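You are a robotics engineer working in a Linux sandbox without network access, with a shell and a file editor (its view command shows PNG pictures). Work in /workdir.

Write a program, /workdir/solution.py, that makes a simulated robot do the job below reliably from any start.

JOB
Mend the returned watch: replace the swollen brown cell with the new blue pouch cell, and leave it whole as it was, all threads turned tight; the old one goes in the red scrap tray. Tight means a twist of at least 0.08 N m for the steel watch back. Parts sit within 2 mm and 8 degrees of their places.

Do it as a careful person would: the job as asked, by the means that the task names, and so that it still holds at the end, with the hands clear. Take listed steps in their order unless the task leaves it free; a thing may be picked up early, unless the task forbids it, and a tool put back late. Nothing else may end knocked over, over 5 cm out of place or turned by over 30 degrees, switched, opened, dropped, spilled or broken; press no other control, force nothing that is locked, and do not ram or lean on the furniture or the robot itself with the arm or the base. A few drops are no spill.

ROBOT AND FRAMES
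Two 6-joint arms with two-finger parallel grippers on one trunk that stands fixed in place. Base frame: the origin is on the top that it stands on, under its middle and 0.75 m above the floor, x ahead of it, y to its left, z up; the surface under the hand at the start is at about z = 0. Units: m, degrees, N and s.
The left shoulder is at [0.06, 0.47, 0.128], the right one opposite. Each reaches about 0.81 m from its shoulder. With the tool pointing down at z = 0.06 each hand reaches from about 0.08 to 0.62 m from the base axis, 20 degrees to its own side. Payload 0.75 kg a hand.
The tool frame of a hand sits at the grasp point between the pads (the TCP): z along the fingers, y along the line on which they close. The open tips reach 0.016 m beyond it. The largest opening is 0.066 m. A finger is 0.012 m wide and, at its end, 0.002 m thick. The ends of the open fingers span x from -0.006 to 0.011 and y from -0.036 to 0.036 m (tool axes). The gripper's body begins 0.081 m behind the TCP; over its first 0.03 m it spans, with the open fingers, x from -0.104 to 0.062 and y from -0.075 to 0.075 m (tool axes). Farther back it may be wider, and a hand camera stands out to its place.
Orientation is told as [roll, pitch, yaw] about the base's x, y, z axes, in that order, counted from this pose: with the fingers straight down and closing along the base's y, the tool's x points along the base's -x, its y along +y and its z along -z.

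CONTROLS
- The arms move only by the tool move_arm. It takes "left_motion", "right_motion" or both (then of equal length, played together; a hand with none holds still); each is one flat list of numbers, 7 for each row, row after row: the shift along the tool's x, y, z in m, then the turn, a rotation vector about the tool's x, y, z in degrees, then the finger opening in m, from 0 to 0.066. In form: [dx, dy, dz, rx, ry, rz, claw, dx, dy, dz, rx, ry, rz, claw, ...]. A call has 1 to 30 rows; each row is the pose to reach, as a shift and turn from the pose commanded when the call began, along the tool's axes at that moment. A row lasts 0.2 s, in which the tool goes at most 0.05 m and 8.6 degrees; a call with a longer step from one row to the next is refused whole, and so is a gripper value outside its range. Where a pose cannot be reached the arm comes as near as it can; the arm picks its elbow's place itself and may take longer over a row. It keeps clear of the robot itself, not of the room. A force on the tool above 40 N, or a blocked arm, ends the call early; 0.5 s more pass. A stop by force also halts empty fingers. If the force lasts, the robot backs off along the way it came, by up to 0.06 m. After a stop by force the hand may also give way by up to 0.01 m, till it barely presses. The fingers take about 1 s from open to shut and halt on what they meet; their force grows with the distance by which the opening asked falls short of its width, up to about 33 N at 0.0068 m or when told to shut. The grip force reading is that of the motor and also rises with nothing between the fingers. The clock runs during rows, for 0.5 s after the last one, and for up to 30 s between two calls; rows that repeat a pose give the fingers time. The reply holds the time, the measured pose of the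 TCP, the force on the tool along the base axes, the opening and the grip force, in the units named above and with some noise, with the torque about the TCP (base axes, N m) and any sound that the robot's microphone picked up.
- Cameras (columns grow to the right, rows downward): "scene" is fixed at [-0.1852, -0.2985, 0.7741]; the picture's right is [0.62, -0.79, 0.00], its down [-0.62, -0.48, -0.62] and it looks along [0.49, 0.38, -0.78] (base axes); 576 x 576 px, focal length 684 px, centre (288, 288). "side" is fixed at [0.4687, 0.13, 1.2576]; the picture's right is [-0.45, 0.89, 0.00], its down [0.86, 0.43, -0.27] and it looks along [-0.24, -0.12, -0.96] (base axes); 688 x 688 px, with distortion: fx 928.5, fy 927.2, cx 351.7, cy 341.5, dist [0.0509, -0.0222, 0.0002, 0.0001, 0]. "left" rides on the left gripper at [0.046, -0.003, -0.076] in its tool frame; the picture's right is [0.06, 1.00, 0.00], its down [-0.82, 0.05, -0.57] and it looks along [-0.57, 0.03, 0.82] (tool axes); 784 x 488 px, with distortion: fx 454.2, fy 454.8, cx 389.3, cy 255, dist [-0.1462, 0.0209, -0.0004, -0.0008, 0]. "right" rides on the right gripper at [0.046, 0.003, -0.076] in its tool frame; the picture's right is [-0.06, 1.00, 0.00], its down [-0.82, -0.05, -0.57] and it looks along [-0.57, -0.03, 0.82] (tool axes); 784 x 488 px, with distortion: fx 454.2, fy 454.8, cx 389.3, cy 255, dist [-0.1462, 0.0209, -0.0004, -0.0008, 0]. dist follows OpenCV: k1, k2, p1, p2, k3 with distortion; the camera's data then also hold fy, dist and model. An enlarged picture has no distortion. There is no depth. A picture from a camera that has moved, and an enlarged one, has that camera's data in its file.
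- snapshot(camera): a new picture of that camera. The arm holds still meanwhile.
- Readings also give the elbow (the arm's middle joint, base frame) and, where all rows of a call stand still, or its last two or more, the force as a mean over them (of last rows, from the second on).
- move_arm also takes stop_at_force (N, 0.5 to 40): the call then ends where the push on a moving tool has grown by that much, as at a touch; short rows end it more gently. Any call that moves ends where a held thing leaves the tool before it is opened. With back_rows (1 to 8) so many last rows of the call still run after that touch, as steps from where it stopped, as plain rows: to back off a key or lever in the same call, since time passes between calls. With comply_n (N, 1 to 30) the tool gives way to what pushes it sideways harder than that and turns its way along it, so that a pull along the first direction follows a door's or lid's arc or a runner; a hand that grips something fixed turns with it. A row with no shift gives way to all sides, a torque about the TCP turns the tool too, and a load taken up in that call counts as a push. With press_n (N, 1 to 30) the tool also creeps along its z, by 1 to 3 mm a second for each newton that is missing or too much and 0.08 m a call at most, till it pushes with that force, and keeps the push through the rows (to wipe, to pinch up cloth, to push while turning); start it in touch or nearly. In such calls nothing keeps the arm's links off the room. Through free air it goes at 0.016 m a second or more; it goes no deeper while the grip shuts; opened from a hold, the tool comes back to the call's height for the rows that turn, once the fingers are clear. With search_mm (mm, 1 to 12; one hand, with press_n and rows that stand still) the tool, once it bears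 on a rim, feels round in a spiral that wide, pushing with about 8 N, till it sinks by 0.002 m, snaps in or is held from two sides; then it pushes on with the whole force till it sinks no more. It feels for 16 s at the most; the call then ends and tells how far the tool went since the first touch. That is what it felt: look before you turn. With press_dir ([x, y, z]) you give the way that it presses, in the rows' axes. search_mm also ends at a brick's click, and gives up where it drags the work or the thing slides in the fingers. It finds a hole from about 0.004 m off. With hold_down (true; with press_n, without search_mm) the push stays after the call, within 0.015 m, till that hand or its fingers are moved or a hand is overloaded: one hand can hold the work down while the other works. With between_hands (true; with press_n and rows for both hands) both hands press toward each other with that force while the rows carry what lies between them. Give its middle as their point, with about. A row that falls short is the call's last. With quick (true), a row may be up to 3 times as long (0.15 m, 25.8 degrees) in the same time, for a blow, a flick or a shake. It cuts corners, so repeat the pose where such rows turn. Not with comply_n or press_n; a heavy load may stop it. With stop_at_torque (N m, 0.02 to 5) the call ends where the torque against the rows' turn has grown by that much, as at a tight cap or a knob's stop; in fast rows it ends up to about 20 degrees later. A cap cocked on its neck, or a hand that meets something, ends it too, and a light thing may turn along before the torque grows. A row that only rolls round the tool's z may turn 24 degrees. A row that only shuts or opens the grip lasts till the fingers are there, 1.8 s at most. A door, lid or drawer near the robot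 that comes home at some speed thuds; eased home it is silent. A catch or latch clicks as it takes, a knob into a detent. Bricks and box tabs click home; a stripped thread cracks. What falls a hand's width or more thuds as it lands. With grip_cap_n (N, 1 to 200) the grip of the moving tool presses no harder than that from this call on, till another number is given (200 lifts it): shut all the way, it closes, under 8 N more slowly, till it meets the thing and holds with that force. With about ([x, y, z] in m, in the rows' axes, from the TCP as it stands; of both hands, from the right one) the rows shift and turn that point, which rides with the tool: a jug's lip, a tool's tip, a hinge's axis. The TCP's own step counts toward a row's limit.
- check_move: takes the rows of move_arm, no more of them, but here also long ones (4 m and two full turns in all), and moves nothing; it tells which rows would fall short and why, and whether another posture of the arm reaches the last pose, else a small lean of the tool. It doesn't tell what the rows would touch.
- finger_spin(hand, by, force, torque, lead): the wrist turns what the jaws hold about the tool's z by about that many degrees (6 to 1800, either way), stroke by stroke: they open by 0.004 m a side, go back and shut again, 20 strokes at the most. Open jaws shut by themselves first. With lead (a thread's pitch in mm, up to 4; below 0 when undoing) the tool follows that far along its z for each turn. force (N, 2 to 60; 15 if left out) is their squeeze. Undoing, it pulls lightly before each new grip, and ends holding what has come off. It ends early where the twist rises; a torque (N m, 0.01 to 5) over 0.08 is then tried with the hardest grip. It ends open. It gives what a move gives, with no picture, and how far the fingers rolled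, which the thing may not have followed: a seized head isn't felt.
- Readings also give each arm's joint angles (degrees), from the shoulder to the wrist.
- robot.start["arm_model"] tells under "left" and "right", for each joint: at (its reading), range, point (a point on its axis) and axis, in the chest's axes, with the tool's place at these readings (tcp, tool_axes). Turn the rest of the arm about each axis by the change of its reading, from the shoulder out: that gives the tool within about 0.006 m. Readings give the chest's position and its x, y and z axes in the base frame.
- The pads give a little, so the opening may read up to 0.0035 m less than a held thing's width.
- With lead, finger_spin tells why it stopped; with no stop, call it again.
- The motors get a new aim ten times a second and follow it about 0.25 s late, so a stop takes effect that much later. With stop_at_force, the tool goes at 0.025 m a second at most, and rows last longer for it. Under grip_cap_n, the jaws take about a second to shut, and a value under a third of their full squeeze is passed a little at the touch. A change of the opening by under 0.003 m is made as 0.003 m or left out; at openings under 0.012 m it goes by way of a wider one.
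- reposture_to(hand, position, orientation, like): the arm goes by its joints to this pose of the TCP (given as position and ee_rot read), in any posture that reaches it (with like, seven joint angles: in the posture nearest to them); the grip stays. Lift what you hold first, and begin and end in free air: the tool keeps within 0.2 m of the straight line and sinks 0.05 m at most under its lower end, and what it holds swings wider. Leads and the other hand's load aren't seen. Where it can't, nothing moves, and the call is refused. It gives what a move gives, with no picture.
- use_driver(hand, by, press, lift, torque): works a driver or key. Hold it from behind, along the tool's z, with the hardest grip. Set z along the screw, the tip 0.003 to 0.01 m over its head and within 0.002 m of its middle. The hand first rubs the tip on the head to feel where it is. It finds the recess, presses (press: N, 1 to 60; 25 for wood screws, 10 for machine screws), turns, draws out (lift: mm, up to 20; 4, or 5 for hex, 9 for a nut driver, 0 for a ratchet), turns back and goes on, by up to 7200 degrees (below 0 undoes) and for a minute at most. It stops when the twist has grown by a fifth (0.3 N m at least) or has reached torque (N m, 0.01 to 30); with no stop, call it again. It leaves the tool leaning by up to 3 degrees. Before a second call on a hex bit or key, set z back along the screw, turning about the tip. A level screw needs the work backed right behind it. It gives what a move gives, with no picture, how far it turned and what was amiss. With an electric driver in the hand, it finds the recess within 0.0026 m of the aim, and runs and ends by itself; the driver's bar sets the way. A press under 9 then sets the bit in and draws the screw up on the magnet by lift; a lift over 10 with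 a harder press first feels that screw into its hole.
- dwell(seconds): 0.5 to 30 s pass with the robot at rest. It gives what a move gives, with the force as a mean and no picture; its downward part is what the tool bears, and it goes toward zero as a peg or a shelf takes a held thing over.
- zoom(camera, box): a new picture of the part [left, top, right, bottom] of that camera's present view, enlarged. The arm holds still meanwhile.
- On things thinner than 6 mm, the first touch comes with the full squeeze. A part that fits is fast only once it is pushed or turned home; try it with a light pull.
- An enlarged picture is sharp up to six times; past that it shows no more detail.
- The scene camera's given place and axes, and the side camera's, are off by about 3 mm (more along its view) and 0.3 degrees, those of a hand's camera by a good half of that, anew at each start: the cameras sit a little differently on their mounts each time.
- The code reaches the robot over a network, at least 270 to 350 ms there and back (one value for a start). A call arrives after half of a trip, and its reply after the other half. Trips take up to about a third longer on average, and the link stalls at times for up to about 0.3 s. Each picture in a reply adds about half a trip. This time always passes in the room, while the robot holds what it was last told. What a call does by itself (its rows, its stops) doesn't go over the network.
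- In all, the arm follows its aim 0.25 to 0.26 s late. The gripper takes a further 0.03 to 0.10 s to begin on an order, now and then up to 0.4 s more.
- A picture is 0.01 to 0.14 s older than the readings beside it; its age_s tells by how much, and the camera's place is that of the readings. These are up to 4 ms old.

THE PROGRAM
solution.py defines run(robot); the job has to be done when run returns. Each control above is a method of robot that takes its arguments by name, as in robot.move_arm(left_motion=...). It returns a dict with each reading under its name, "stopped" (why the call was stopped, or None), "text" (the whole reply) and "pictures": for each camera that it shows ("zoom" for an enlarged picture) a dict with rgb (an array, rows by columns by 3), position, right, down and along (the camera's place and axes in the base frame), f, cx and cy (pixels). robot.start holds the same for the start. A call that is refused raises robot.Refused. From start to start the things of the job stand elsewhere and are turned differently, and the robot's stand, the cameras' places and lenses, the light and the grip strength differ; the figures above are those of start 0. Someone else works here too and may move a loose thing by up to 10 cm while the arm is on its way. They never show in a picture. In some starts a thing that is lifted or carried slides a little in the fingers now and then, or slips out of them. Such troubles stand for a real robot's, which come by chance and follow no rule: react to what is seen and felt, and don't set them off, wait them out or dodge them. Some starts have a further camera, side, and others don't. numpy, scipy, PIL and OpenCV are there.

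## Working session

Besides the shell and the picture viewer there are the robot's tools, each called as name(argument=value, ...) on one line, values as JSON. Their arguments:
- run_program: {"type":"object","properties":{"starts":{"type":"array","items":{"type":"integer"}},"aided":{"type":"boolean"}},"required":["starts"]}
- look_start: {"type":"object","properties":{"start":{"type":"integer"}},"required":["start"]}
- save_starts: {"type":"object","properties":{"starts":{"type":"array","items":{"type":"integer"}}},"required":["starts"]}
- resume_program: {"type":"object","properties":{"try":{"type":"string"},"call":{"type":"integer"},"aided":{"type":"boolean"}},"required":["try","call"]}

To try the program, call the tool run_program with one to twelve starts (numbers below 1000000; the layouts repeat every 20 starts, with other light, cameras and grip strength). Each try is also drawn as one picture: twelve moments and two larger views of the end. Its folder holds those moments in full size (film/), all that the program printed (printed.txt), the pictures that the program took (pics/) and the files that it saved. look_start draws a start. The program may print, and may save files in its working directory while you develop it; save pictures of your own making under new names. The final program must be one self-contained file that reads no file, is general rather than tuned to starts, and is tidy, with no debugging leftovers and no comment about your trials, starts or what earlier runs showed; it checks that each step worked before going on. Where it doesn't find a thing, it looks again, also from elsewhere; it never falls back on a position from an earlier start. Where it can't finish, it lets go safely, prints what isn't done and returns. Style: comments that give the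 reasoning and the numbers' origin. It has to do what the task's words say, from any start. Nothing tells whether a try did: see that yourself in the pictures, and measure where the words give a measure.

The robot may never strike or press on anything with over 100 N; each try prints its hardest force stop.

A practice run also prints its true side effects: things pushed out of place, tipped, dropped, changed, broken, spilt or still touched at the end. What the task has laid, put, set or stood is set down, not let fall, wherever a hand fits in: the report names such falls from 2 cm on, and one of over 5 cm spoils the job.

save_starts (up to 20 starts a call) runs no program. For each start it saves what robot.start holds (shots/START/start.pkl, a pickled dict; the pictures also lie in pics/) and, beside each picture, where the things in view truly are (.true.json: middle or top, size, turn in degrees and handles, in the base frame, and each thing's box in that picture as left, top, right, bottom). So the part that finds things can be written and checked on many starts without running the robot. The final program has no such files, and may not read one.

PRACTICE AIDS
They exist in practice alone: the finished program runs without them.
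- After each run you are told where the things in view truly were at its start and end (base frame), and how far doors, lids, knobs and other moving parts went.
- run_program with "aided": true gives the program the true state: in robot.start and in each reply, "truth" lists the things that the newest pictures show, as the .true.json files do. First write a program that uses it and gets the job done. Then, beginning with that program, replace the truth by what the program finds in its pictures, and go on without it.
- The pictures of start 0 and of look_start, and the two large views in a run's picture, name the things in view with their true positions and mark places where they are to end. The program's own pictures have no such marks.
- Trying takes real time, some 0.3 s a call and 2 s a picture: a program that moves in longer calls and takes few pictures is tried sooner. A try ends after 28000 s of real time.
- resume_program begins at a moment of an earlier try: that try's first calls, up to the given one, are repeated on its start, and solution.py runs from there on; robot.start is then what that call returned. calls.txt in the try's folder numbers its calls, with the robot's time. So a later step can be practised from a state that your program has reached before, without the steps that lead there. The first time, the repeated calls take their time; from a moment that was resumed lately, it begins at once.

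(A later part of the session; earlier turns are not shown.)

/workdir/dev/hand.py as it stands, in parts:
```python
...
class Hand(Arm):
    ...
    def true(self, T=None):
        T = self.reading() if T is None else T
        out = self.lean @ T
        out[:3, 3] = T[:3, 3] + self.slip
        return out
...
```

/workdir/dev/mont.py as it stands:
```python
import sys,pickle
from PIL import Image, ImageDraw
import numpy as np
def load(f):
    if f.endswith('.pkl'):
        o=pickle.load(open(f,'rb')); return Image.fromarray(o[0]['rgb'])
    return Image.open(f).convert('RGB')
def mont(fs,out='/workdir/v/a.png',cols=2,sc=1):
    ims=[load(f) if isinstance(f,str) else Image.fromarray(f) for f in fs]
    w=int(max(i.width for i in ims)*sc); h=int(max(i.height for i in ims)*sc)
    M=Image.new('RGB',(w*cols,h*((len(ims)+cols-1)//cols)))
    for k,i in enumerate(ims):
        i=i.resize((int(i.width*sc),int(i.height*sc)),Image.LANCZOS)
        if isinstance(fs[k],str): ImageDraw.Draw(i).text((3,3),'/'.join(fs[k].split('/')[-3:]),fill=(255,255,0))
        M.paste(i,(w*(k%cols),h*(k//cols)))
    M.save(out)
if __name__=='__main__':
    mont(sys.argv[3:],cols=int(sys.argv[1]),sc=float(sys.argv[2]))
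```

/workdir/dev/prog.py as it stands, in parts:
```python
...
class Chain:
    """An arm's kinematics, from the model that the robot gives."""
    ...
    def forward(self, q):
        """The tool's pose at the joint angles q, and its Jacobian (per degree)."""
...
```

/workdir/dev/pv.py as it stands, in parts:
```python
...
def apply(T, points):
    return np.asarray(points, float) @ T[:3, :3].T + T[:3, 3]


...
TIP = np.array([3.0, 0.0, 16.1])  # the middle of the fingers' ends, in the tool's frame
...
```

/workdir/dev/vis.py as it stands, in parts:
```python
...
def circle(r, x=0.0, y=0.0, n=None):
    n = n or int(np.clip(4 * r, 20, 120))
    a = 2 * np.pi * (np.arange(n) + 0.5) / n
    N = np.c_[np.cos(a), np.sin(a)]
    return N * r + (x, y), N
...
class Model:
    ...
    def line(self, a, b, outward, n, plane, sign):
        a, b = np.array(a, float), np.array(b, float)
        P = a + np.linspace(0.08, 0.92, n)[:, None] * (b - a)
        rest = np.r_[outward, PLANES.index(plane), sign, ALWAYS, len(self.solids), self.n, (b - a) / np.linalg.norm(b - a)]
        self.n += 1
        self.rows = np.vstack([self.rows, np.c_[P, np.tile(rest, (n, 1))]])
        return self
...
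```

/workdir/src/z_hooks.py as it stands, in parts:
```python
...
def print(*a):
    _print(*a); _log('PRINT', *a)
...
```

```bash
cd /workdir && ls shots | head -30; ls shots/0/pics; python3 - <<'EOF'
import json,glob,numpy as np
f=glob.glob('shots/0/pics/*scene.true.json')[0]; print(open(f).read()[:1500])
EOF
```

```text
0
1
10
11
12
13
14
15
16
17
18
19
2
3
4
5
6
7
8
9
000_left.json
000_left.png
000_left.true.json
000_right.json
000_right.png
000_right.true.json
000_scene.json
000_scene.png
000_scene.true.json
000_side.json
000_side.png
000_side.true.json
{"time_s": 0.0, "things": [{"name": "blue pouch cell", "centre": [0.186, -0.149, 0.015], "size": [0.024, 0.02, 0.005], "yaw": -93.0, "tilt": 0, "foot_top_z": [0.012, 0.017], "box": [374, 418, 400, 442]}, {"name": "round watch case", "centre": [0.32, -0.07, 0.019], "size": [0.049, 0.058, 0.009], "yaw": -90.0, "tilt": 0, "foot_top_z": [0.014, 0.023], "box": [372, 315, 411, 345]}, {"name": "steel watch back", "centre": [0.32, -0.07, 0.026], "size": [0.046, 0.046, 0.013], "yaw": -90.0, "tilt": 0, "foot_top_z": [0.019, 0.033], "box": [375, 306, 410, 338]}, {"name": "red scrap tray", "top": [0.3, 0.159, 0.004], "size": [0.11, 0.08], "yaw": -117.0}, {"name": "red scrap tray", "centre": [0.3, 0.159, 0.013], "size": [0.14, 0.11, 0.026], "yaw": -117.0, "tilt": 0, "foot_top_z": [0.0, 0.026], "box": [204, 215, 302, 301]}, {"name": "repair leaflet", "centre": [0.523, -0.026, 0.133], "size": [0.42, 0.193, 0.265], "yaw": -96.0, "tilt": 0, "foot_top_z": [0.0, 0.265], "box": [296, 9, 576, 348]}, {"name": "small blue parts rest", "centre": [0.205, -0.206, 0.006], "size": [0.17, 0.09, 0.012], "yaw": -93.0, "tilt": 0, "foot_top_z": [0.0, 0.012], "box": [356, 385, 515, 523]}]}
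```

```bash
cd /workdir && python3 - <<'EOF'
import json,glob,numpy as np,cv2
np.set_printoptions(precision=0,suppress=True)
im=np.full((1300,900,3),255,np.uint8); P=lambda p:(np.asarray(p)*(1,-1)+(150,650)).astype(np.int32)
for s in range(20):
    th={}
    for f in glob.glob(f'shots/{s}/pics/*.true.json'):
        for t in json.load(open(f))['things']:
            if 'centre' in t: th[t['name']]=t
    def box(t):
        a=np.radians(t['yaw']); R=np.array([[np.cos(a),-np.sin(a)],[np.sin(a),np.cos(a)]])
        return 1e3*(np.array(t['centre'][:2])+np.array([(1,1),(1,-1),(-1,-1),(-1,1)])*np.array(t['size'][:2])/2@R.T)
    L=box(th['repair leaflet']); d=-cv2.pointPolygonTest(L.astype(np.float32),(60,-470),True)
    print(s,'dist from shoulder %.0f'%d,'min y %.0f'%L[:,1].min(), 'front right',L[np.argmin(L[:,0]+L[:,1])])
    for n,c in ('repair leaflet',(0,0,0)),('small blue parts rest',(255,0,0)),('red scrap tray',(0,0,255)),('round watch case',(0,150,0)):
        if n in th: cv2.polylines(im,[P(box(th[n]))],True,c,1)
for y in -470,470: cv2.circle(im,tuple(P((60,y))),50,(0,0,0),2)
cv2.circle(im,tuple(P((0,0))),45,(0,0,0),2)
for x in range(-100,700,100): cv2.line(im,tuple(P((x,-650))),tuple(P((x,650))),(220,220,220),1); cv2.putText(im,str(x),tuple(P((x,-640))),0,.5,(0,0,0))
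for y in range(-600,700,100): cv2.line(im,tuple(P((-150,y))),tuple(P((750,y))),(220,220,220),1); cv2.putText(im,str(y),tuple(P((-145,y))),0,.5,(0,0,0))
cv2.imwrite('v/b.png',cv2.resize(im,None,fx=.7,fy=.7,interpolation=cv2.INTER_AREA))
EOF
python3 dev/mont.py 5 0.5 shots/{0,1,3,5,7,9,11,12,15,18}/pics/000_scene.png
```

```text
0 dist from shoulder 423 min y -245 front right [ 405. -225.]
1 dist from shoulder 472 min y -78 front right [290. -58.]
2 dist from shoulder 368 min y -216 front right [ 257. -160.]
3 dist from shoulder 274 min y -375 front right [ 317. -375.]
4 dist from shoulder 491 min y -118 front right [ 402. -118.]
5 dist from shoulder 364 min y -371 front right [ 410. -371.]
6 dist from shoulder 250 min y -398 front right [ 276. -345.]
7 dist from shoulder 274 min y -300 front right [ 263. -287.]
8 dist from shoulder 394 min y -191 front right [ 295. -154.]
9 dist from shoulder 351 min y -229 front right [ 315. -229.]
10 dist from shoulder 357 min y -273 front right [ 305. -210.]
11 dist from shoulder 316 min y -300 front right [ 315. -283.]
12 dist from shoulder 318 min y -243 front right [ 228. -200.]
13 dist from shoulder 416 min y -126 front right [ 293. -126.]
14 dist from shoulder 365 min y -336 front right [ 382. -299.]
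15 dist from shoulder 357 min y -333 front right [ 382. -316.]
16 dist from shoulder 334 min y -267 front right [ 314. -254.]
17 dist from shoulder 406 min y -214 front right [ 374. -214.]
18 dist from shoulder 418 min y -307 front right [ 445. -307.]
19 dist from shoulder 488 min y -242 front right [ 491. -242.]
```

View /workdir/v/b.png

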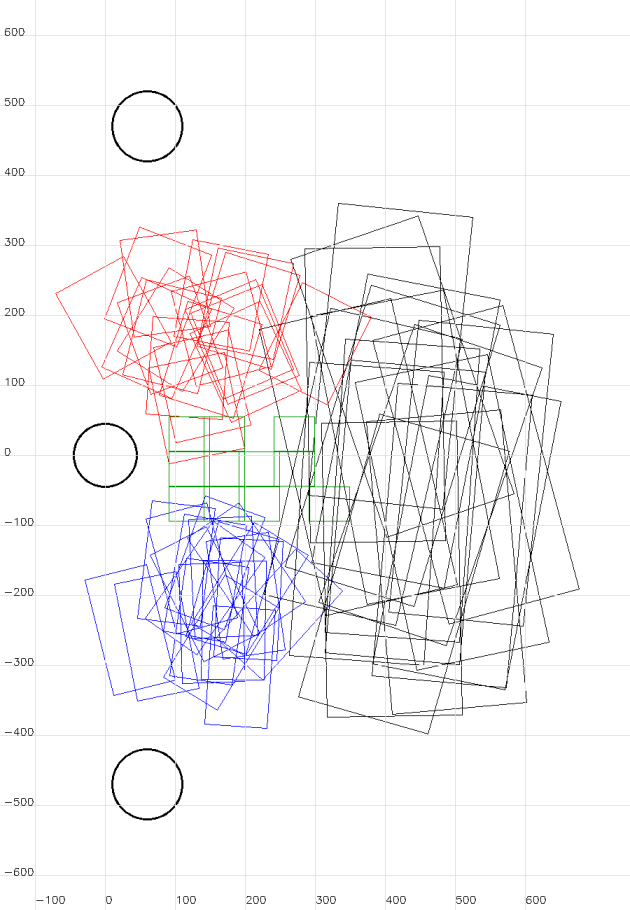

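View /workdir/v/a.png

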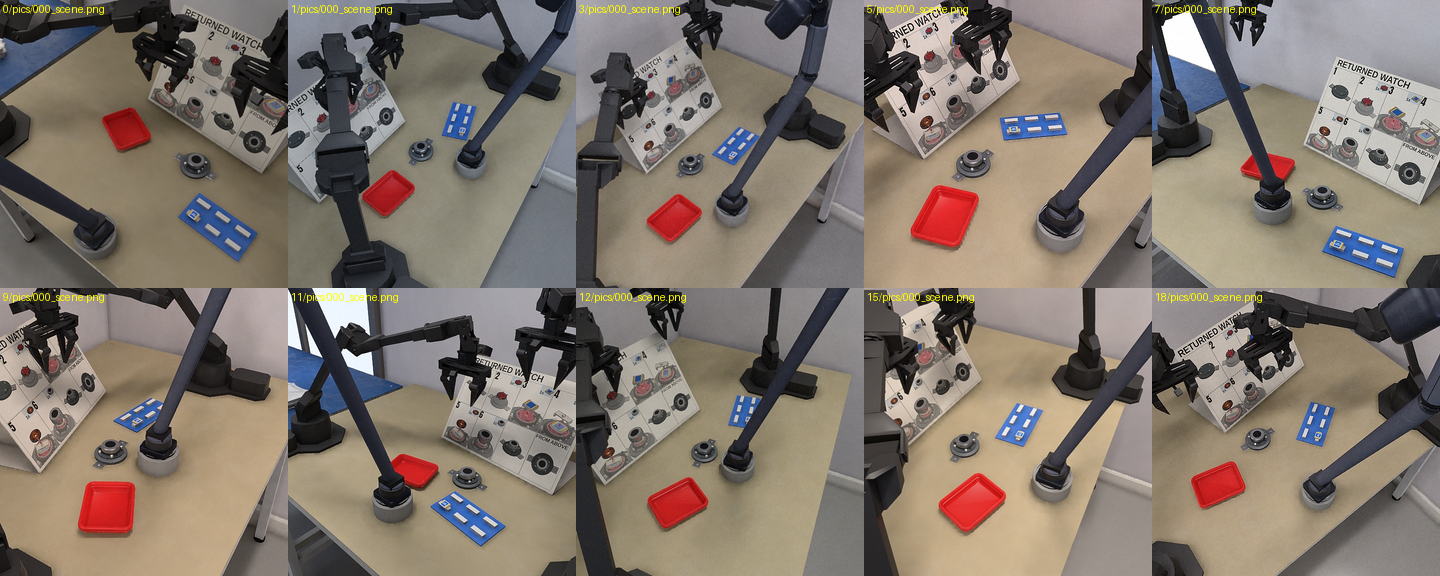

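```bash
cd /workdir && grep -A12 "has left" runs/027_start210/log.txt | grep fit | cut -c1-120; ls runs/027_start210/pics | tail -12; ls runs/018_start14 runs/018_start14/pics | tail -30; ls runs/028_start311/pics | head -80 | tr '\n' ' '; grep "clip r7" runs/028_start311/log.txt | cut -c1-80
```

```text
 570.1    fit pic50 parts rest r20 share 0.99 n223 weak 0.91 off [ 0.17 -0.28  0.04  0.12 -0.33 -0.23] next 0.99 0.1s
 570.1    fit pic50 clip r55 share 0.58 n59 weak 0.29 off [ 26.25 -54.6  -10.98  -3.54   2.03 -30.63] next 0.55 1.2s
 577.7    fit pic51 parts rest r20 share 0.98 n115 weak 0.94 off [-2.69 -0.89  0.15  0.01 -0.06  0.07] next 0.97 0.1s
 577.7    fit pic51 clip r55 share 0.50 n51 weak 0.00 off [  23.32   16.91    0.37   -1.48    0.02 -111.75] next 0.50 1.
382_right.json
382_right.png
387_right.json
387_right.png
392_right.json
392_right.png
398_right.json
398_right.png
403_right.json
403_right.png
408_right.json
408_right.png
pics
printed.txt
solution.py
state.st

runs/018_start14/pics:
529_zoom.json
529_zoom.png
530_zoom.json
530_zoom.png
540_zoom.json
540_zoom.png
541_zoom.json
541_zoom.png
559_zoom.json
559_zoom.png
560_zoom.json
560_zoom.png
576_zoom.json
576_zoom.png
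577_zoom.json
577_zoom.png
596_zoom.json
596_zoom.png
597_zoom.json
597_zoom.png
615_zoom.json
615_zoom.png
616_zoom.json
616_zoom.png
000_left.json 000_left.png 000_right.json 000_right.png 000_scene.json 000_scene.png 000_side.json 000_side.png 015_zoom.json 015_zoom.png 026_zoom.json 026_zoom.png 027_side.json 027_side.png 028_scene.json 028_scene.png 041_left.json 041_left.png 054_side.json 054_side.png 055_scene.json 055_scene.png 067_right.json 067_right.png 068_zoom.json 068_zoom.png 069_zoom.json 069_zoom.png 070_side.json 070_side.png 071_scene.json 071_scene.png 076_right.json 076_right.png 085_right.json 085_right.png 087_zoom.json 087_zoom.png 090_zoom.json 090_zoom.png 137_right.json 137_right.png 139_zoom.json 139_zoom.png 145_zoom.json 145_zoom.png 153_right.json 153_right.png 156_zoom.json 156_zoom.png 158_zoom.json 158_zoom.png 172_right.json 172_right.png 174_zoom.json 174_zoom.png 179_zoom.json 179_zoom.png 186_right.json 186_right.png 188_zoom.json 188_zoom.png 191_zoom.json 191_zoom.png 206_right.json 206_right.png 209_zoom.json 209_zoom.png 217_zoom.json 217_zoom.png 224_right.json 224_right.png 227_zoom.json 227_zoom.png 231_zoom.json 231_zoom.png 244_right.json 244_right.png 251_zoom.json 251_zoom.png  285.7    fit pic27 clip r7 share 0.93 n95 weak 0.65 off [-0.04 -0.04  0.05 -0.6
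 289.8    fit pic28 clip r7 share 0.93 n95 weak 0.80 off [ 0.03  0.05 -0.07  0.2
 315.7    fit pic30 clip r7 share 0.92 n68 weak 0.75 off [ 0.21  0.39  0.5   0.1
 325.6    fit pic31 clip r7 share 0.96 n98 weak 0.80 off [ 0.37  1.25 -0.59 -0.1
 453.5    fit pic46 clip r7 share 0.90 n92 weak 0.50 off [ 0.02 -0.04  0.03 -0.2
 456.1    fit pic47 clip r7 share 0.95 n97 weak 0.85 off [ 0.01  0.07 -0.11  0.2
 481.1    fit pic49 clip r7 share 0.93 n67 weak 0.80 off [-1.04 -0.7   0.65  0.2
 488.2    fit pic50 clip r7 share 0.93 n67 weak 0.80 off [ 0.06 -0.44  0.55  0.3
 492.1    fit pic51 clip r7 share 0.96 n69 weak 0.85 off [-0.08 -0.25 -0.04 -0.4
 497.1    fit pic52 clip r7 share 0.94 n96 weak 0.70 off [-0.25  0.05 -0.34  0.0
 512.4    fit pic53 clip r7 share 0.91 n93 weak 0.55 off [ 0.07 -0.09 -1.2  -0.3
```

```bash
cd /workdir && python3 dev/mont.py 2 1 runs/027_start210/o050.jpg runs/027_start210/o051.jpg runs/028_start311/o047.jpg runs/018_start14/pics/616_zoom.png
```

```text
(no output)
```

View /workdir/v/a.png

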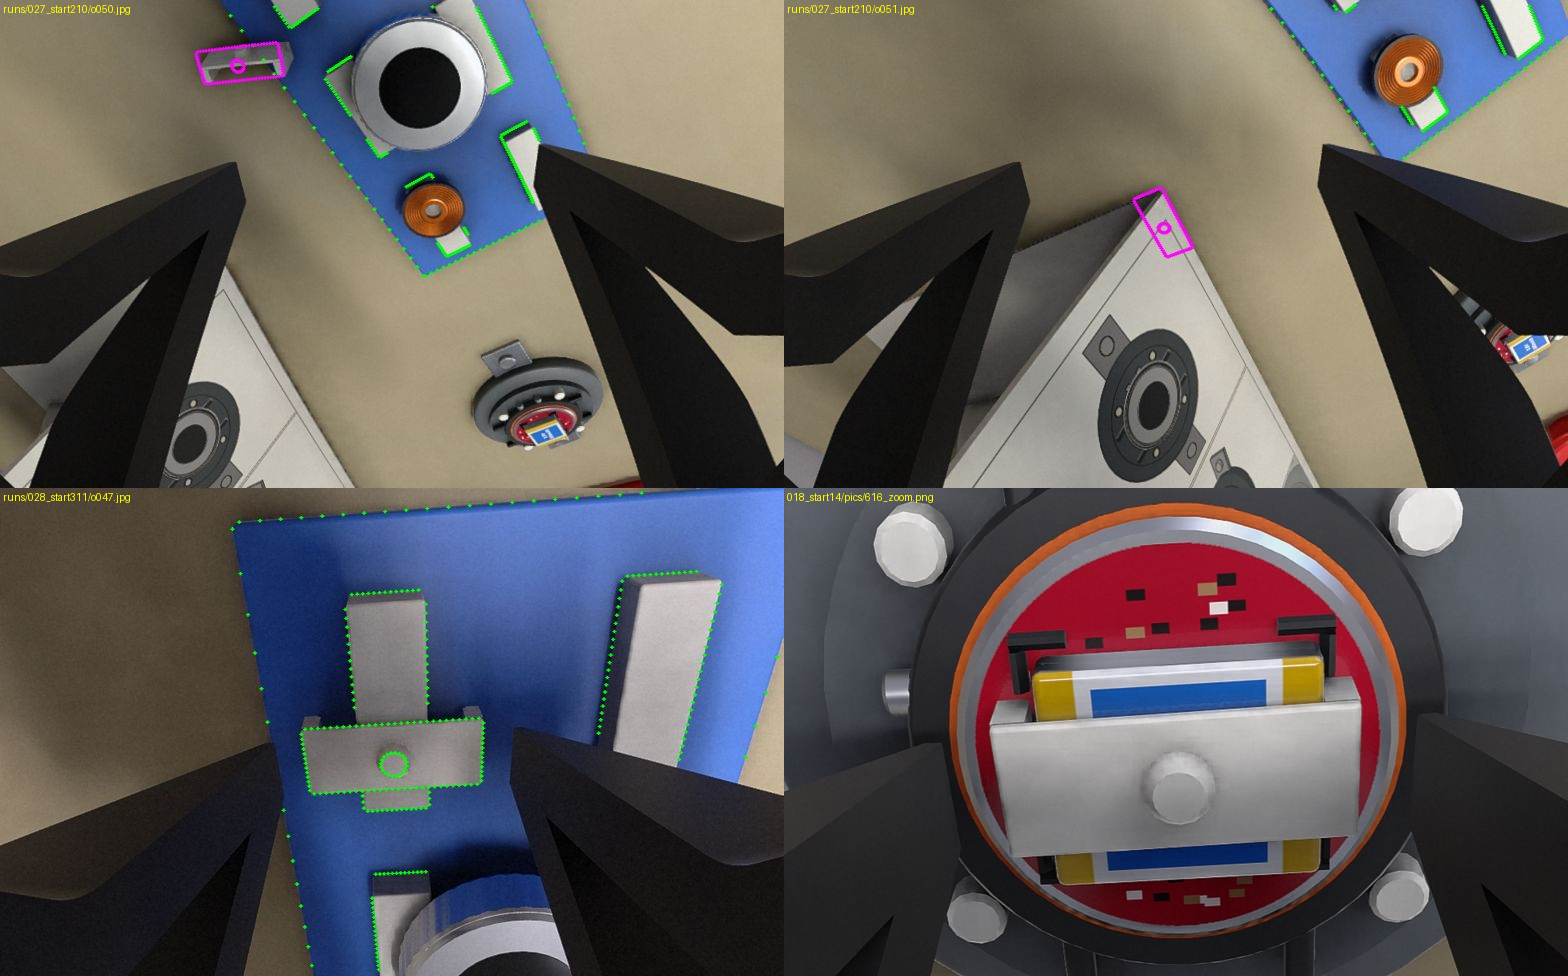

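```bash
cd /workdir && grep -h "other" runs/02[78]_*/log.txt | sed 's/  */ /g' | cut -d' ' -f4-20 | cut -c1-100 | head -50; python3 dev/mont.py 2 1 runs/028_start307/o001.jpg runs/028_start307/o034.jpg runs/028_start307/o037.jpg runs/028_start307/o002.jpg; grep -A3 "pic37 swollen" runs/028_start307/log.txt | cut -c1-150
```

```text
pic1 other r6 share 1.00 n108 weak 1.00 off [ 0.44 -0.39 -0.38 -0.05 0.02 0.03] next
pic2 other r6 share 1.00 n108 weak 1.00 off [ 0.21 -0.36 2.45 -0.01 -0.01 0.09] next
pic1 other r6 share 0.97 n105 weak 0.83 off [ 0.22 -1.73 -3.7 -0.02 0.02 -0.03] next
pic2 other r6 share 0.94 n102 weak 0.67 off [-0.86 0.77 -0.8 0.07 0.01 -0.07] next 0.00
pic1 other r6 share 0.98 n106 weak 0.89 off [-2.42 0.63 -0.54 0.14 -0. -0.26] next 0.00
pic2 other r6 share 1.00 n108 weak 1.00 off [ 2.28 0.29 1.53 -0.04 0. 0.13] next
pic1 other r6 share 1.00 n108 weak 1.00 off [ 1.45 -0.73 -3.04 0. -0.03 -0.04] next
pic2 other r6 share 1.00 n108 weak 1.00 off [ 2.21 1.21 0.02 0.05 -0.03 -0.03] next
pic1 other r6 share 0.98 n106 weak 0.89 off [ 0.53 -0.02 -0.61 -0.01 0. -0.01] next
pic2 other r6 share 1.00 n108 weak 1.00 off [-0.91 -0.66 1.46 0.04 0.01 0. ] next
pic1 other r6 share 1.00 n108 weak 1.00 off [ 0.17 -0.86 -0.64 -0.04 -0.01 0.01] next
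pic2 other r6 share 1.00 n108 weak 1.00 off [-0.29 0.83 1.01 0.06 -0.03 -0.07] next 0.00
pic1 other r6 share 1.00 n108 weak 1.00 off [-0.3 0.87 1.69 0.06 -0.03 -0.11] next 1.00
pic2 other r6 share 1.00 n108 weak 1.00 off [-0.98 0.52 2.05 -0.01 -0. 0.06] next 1.00
pic1 other r6 share 0.98 n106 weak 0.89 off [-0.84 0.44 2.41 0.02 -0. -0.1 ] next
pic2 other r6 share 1.00 n108 weak 1.00 off [-1.02 0.07 1.01 0.02 0.01 0.03] next 1.00
pic1 other r6 share 0.99 n107 weak 0.94 off [-0.29 -0.39 -2.08 0. 0.02 0. ] next
pic2 other r6 share 0.99 n106 weak 0.94 off [-1.38 1.65 4.66 0.02 -0.01 0.03] next 0.99
pic1 other r6 share 1.00 n108 weak 1.00 off [-0.19 0.07 1.2 -0.06 -0.02 0.02] next 1.00
pic2 other r6 share 1.00 n108 weak 1.00 off [ 1.26 1.17 -1.25 0. -0.03 0.01] next
pic1 other r6 share 0.99 n107 weak 0.94 off [ 0.27 -0.28 0.89 -0.01 -0. -0.02] next
pic2 other r6 share 1.00 n108 weak 1.00 off [ 0.35 0.5 -0.15 0.01 -0. 0.05] next
pic1 other r6 share 0.98 n106 weak 0.89 off [ 0.01 1.34 -0.46 0.11 0. -0.2 ]
pic2 other r6 share 1.00 n108 weak 1.00 off [-1.03 0.19 0.05 0.02 -0.02 0.04] next 0.00
pic1 other r6 share 1.00 n108 weak 1.00 off [-2.55 -0.09 -1.16 -0.17 0. 0.26] next 1.00
pic2 other r6 share 1.00 n108 weak 1.00 off [ 1.31 -3.16 -0.34 -0.01 -0.01 0.03] next
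pic1 other r6 share 1.00 n108 weak 1.00 off [ 1.98 -0.19 0.75 -0.03 -0.01 -0.01] next
pic2 other r6 share 1.00 n108 weak 1.00 off [-0.82 -0.56 0.07 -0.09 -0. 0.2 ] next
pic1 other r6 share 1.00 n108 weak 1.00 off [-3.92 1.83 -0.04 -0.02 -0.04 0.01] next 1.00
pic2 other r6 share 1.00 n108 weak 1.00 off [-1.77 -0.12 3.5 -0.03 0.01 0.12] next 1.00
pic1 other r6 share 1.00 n108 weak 1.00 off [-1.22 1.79 0.7 0.03 -0.02 -0.11] next 1.00
pic2 other r6 share 1.00 n107 weak 1.00 off [-2.25 -1.56 5.65 0.01 -0.02 0.05] next 1.00
pic1 other r6 share 0.99 n107 weak 0.94 off [-2.54 -0.9 -0.29 -0.01 0.03 -0. ] next
pic2 other r6 share 1.00 n108 weak 1.00 off [ 2.63 1.19 -2.51 -0.01 0. 0.06] next
pic1 other r6 share 0.99 n107 weak 0.94 off [-1.86 0.89 -0.67 -0.08 0. 0.1 ] next
pic2 other r6 share 1.00 n108 weak 1.00 off [-0.37 -1.09 -0.4 -0.11 -0.01 0.2 ] next
pic1 other r6 share 1.00 n108 weak 1.00 off [-0.69 -0.51 -2.07 -0.09 0.02 0.13] next 1.00
pic2 other r6 share 1.00 n108 weak 1.00 off [-0.47 -0.82 1.62 0. -0. 0.05] next 1.00
pic1 other r6 share 1.00 n108 weak 1.00 off [-0.61 -0.78 0.38 0.04 0.01 -0.14] next 1.00
pic2 other r6 share 1.00 n108 weak 1.00 off [ 0.6 2.49 1.57 -0.02 -0.02 0.09] next
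pic1 other r6 share 0.98 n106 weak 0.89 off [ 0.25 -0.05 -0.44 -0.06 -0.01 0.05] next
pic2 other r6 share 0.99 n107 weak 0.94 off [ 1.13 1.61 3.65 0.03 -0.02 0.01] next
pic1 other r6 share 1.00 n108 weak 1.00 off [ 0.11 -0.14 -1.26 -0.02 -0. -0.02] next
pic2 other r6 share 1.00 n108 weak 1.00 off [-0.92 0.34 4.1 -0.04 -0.01 0.11] next 1.00
pic1 other r6 share 1.00 n108 weak 1.00 off [ 0.59 -1.56 -0.82 -0.08 0.01 0.09] next
pic2 other r6 share 1.00 n108 weak 1.00 off [ 1.17 2.19 2.64 -0.04 -0.02 0.1 ]
pic1 other r6 share 0.98 n106 weak 0.89 off [ 2.16 -1. -2.21 -0.01 0. -0.02] next
pic2 other r6 share 1.00 n108 weak 1.00 off [ 0.72 0.25 0.69 -0.02 0. 0.11] next
 424.2    fit pic37 swollen cell r7 share 0.96 n78 weak 0.93 off [ 0.01 -0.05  0.   -0.46 -0.1  -0.26] next 0.00 0.0s
 424.2   look swollen cell in site [ 0.03  0.32 21.59] [-1.13 -0.12 -0.31] 
 432.7   go 5 err [-0.35 -0.03  0.94 -0.16  0.02 -0.14] tipz 23.8 F [0.6, -10.2, 0.2]
 435.6   grip (0, 8) w 19.3 f 8.6
```

View /workdir/v/a.png

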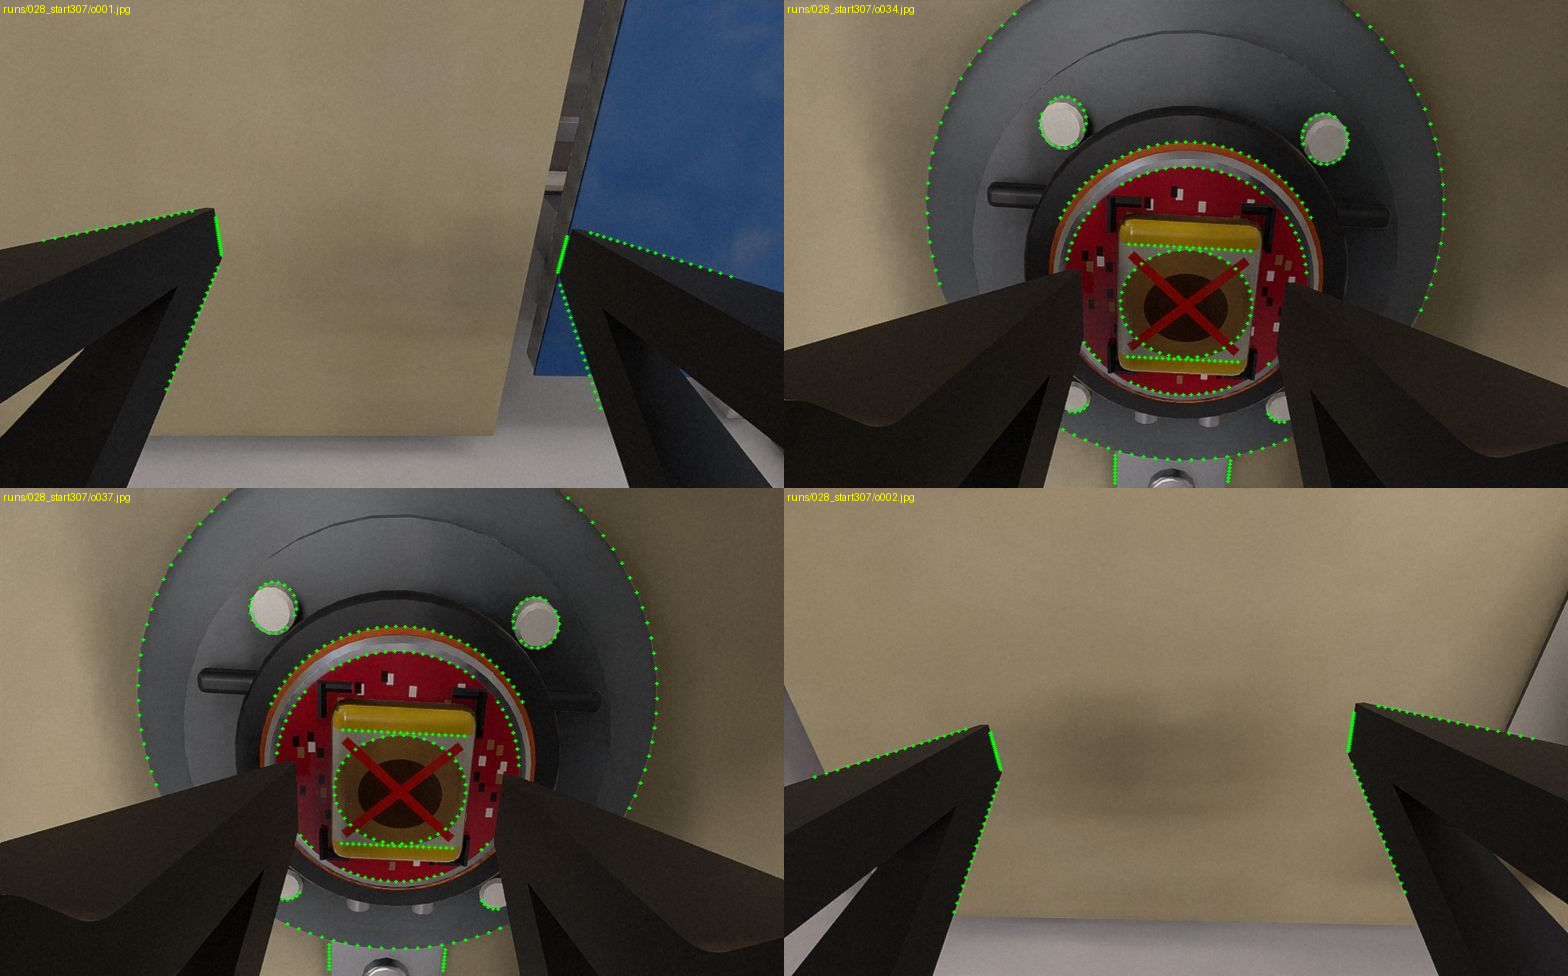

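```bash
cd /workdir && cat > dev/q3.py <<'EOF'
from cal import *
st=pickle.load(open('shots/7/start.pkl','rb'))
R=pickle.load(open('runs/028_start307/rec.pkl','rb'))
ch=Chain(st['arm_model']['left'],st['chest position'])
for r in R:
    if 387<r['t']<402 or 424<r['t']<440:
        T=ch.forward(r['q'])[0]; print('%.1f'%r['t'],apply(T,TIP),'lead',r['lead'][:3],'sag',r['fr'][:3,0],'band',r['fr'][:3,1],r['F'],'%.1f'%r['w'])
EOF
python3 dev/q3.py; grep -h -A1 "grip (0, 8)" runs/02[678]_*/log.txt | grep grip | awk '{print $6,$8}' | sort -n | awk '{printf "%s/%s ",$1,$2}'
```

```text
387.7 [115.91 -70.17  31.47] lead [-0.09 -1.58 -0.08] sag [-0.11 -1.63 -0.3 ] band [0.18 1.12 0.36] [0.9, -10.2, 1.4] 28.1
390.2 [116.01 -69.57  26.67] lead [-0.1  -0.19 -0.39] sag [-0.11 -1.62 -0.33] band [0.18 1.12 0.36] [0.3, -3.6, 4.6] 28.1
391.6 [116.01 -69.57  26.47] lead [-0.1  -1.64  0.18] sag [-0.11 -1.62 -0.33] band [0.18 1.12 0.36] [0.6, -7.3, 1.0] 28.1
393.1 [116.01 -69.47  26.37] lead [-0.1  -1.61  0.11] sag [-0.11 -1.62 -0.33] band [0.18 1.12 0.36] [1.1, -7.1, 0.8] 28.1
394.5 [115.91 -69.37  26.27] lead [-0.1  -1.6   0.08] sag [-0.11 -1.62 -0.33] band [0.18 1.12 0.36] [0.5, -6.9, 0.1] 28.1
396.0 [115.91 -69.37  26.27] lead [-0.1  -1.62  0.13] sag [-0.11 -1.62 -0.33] band [0.18 1.12 0.36] [1.9, -5.3, 0.6] 28.1
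397.1 [115.91 -69.04  26.88] lead [-0.11 -1.6  -0.25] sag [-0.11 -1.62 -0.33] band [0.18 1.11 0.36] [-1.0, 12.5, -4.2] 28.1
398.8 [115.12 -69.89  28.97] lead [-0.19 -1.5  -0.04] sag [-0.11 -1.62 -0.33] band [0.18 1.12 0.36] [0.1, 1.8, -1.0] 10.6
399.8 [114.99 -69.47  29.07] lead [-0.08 -1.61 -0.33] sag [-0.11 -1.62 -0.33] band [0.18 1.12 0.36] [-1.7, 10.0, -3.9] 0.0
401.2 [115.97 -70.32  28.86] lead [-0.1  -1.65 -0.3 ] sag [-0.11 -1.63 -0.33] band [0.18 1.12 0.36] [2.0, -14.1, 1.5] 28.1
424.2 [116.4  -70.41  33.28] lead [-0.26 -0.56 -0.48] sag [-0.1  -1.6  -0.61] band [0.18 1.13 0.36] [-2.6, 19.0, -2.1] 28.1
426.9 [115.71 -70.    27.18] lead [ 0.06 -0.39 -0.14] sag [-0.1  -1.63 -0.52] band [0.18 1.12 0.35] [0.7, -3.4, 3.8] 28.1
428.3 [115.61 -70.13  26.78] lead [-0.13 -1.58 -0.09] sag [-0.1  -1.63 -0.52] band [0.18 1.12 0.35] [0.9, -2.6, -1.2] 28.1
429.8 [115.61 -70.13  26.78] lead [-0.13 -1.63 -0.01] sag [-0.1  -1.63 -0.52] band [0.18 1.12 0.35] [0.8, -1.5, -0.6] 28.1
431.3 [115.61 -70.03  26.88] lead [-0.13 -1.6  -0.05] sag [-0.1  -1.63 -0.52] band [0.18 1.12 0.35] [-0.1, -1.0, -0.9] 28.1
432.7 [115.61 -70.03  26.88] lead [-0.13 -1.63  0.01] sag [-0.1  -1.63 -0.52] band [0.18 1.12 0.35] [0.6, -10.2, 0.2] 28.1
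433.9 [115.81 -69.38  26.79] lead [-0.08 -1.66 -0.47] sag [-0.1  -1.62 -0.52] band [0.18 1.12 0.35] [0.4, -2.5, -0.8] 28.1
435.6 [115.88 -69.81  27.08] lead [-0.04 -1.67 -0.4 ] sag [-0.1  -1.62 -0.52] band [0.18 1.12 0.35] [-0.1, 3.1, 0.0] 19.3
437.9 [115.66 -69.78  40.39] lead [-0.09 -2.88 -0.77] sag [-0.1  -1.62 -0.52] band [0.18 1.12 0.35] [0.6, -0.6, -6.2] 19.3
439.4 [115.56 -69.18  45.99] lead [-0.11 -2.63 -1.28] sag [-0.1  -1.62 -0.52] band [0.18 1.12 0.35] [-0.1, -0.4, -7.2] 19.3
0.0/17.7 f/ f/ 10.6/0.1 19.2/8.3 19.2/8.9 19.2/9.2 19.3/8.1 19.3/8.6 19.3/8.9 19.3/8.9 19.4/6.6 19.4/6.7 19.4/6.8 19.4/6.9 19.4/7.0 19.4/7.2 19.4/7.4 19.4/7.7 19.4/7.8 19.4/7.8 19.4/8.1 19.4/8.4 19.4/8.4 19.4/8.4 19.4/8.8 19.4/8.8 19.4/8.8 19.4/9.1 19.5/6.8 19.5/6.9 19.5/7.2 19.5/7.3 19.5/7.3 19.5/7.6 19.5/7.6 19.5/7.7 19.5/7.8 19.5/8.1 19.5/8.2 19.5/8.3 19.5/8.3 19.5/8.3 19.5/8.4 19.5/8.5 19.5/8.6 19.5/8.6 19.5/9.0 19.5/9.2 19.6/5.7 19.6/6.0 19.6/6.5 19.6/6.7 19.6/6.9 19.6/7.0 19.6/7.1 19.6/7.4 19.6/7.5 19.6/7.6 19.6/7.8 19.6/7.9 19.6/7.9 19.6/8.3 19.6/8.6 19.7/6.5 24.1/8.3 24.1/9.2 24.1/9.4 24.2/8.9 24.3/8.6 24.3/9.0 24.3/9.1 24.3/9.3 24.3/9.3 24.3/9.3 24.3/9.3 24.3/9.3 24.3/9.4 24.3/9.4 24.3/9.7 24.3/9.7 24.4/5.6 24.4/5.7 24.4/6.0 24.4/7.1 24.4/7.1 24.4/7.4 24.4/7.4 24.4/7.4 24.4/7.6 24.4/7.7 24.4/7.8 24.4/8.0 24.4/8.0 24.4/8.1 24.4/8.1 24.4/8.3 24.4/8.3 24.4/8.5 24.4/8.5 24.4/8.6 24.4/8.7 24.4/8.7 24.4/8.7 24.4/8.8 24.4/8.9 24.4/8.9 24.4/9.0 24.4/9.0 24.4/9.0 24.4/9.2 24.4/9.2 24.4/9.2 24.4/9.3 24.4/9.3 24.4/9.5 24.5/7.1 24.5/7.1 24.5/7.2 24.5/7.3 24.5/7.4 24.5/7.5 24.5/9.0 24.5/9.0 24.5/9.0 24.5/9.0 24.5/9.2 24.5/9.4 24.5/9.6 
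```

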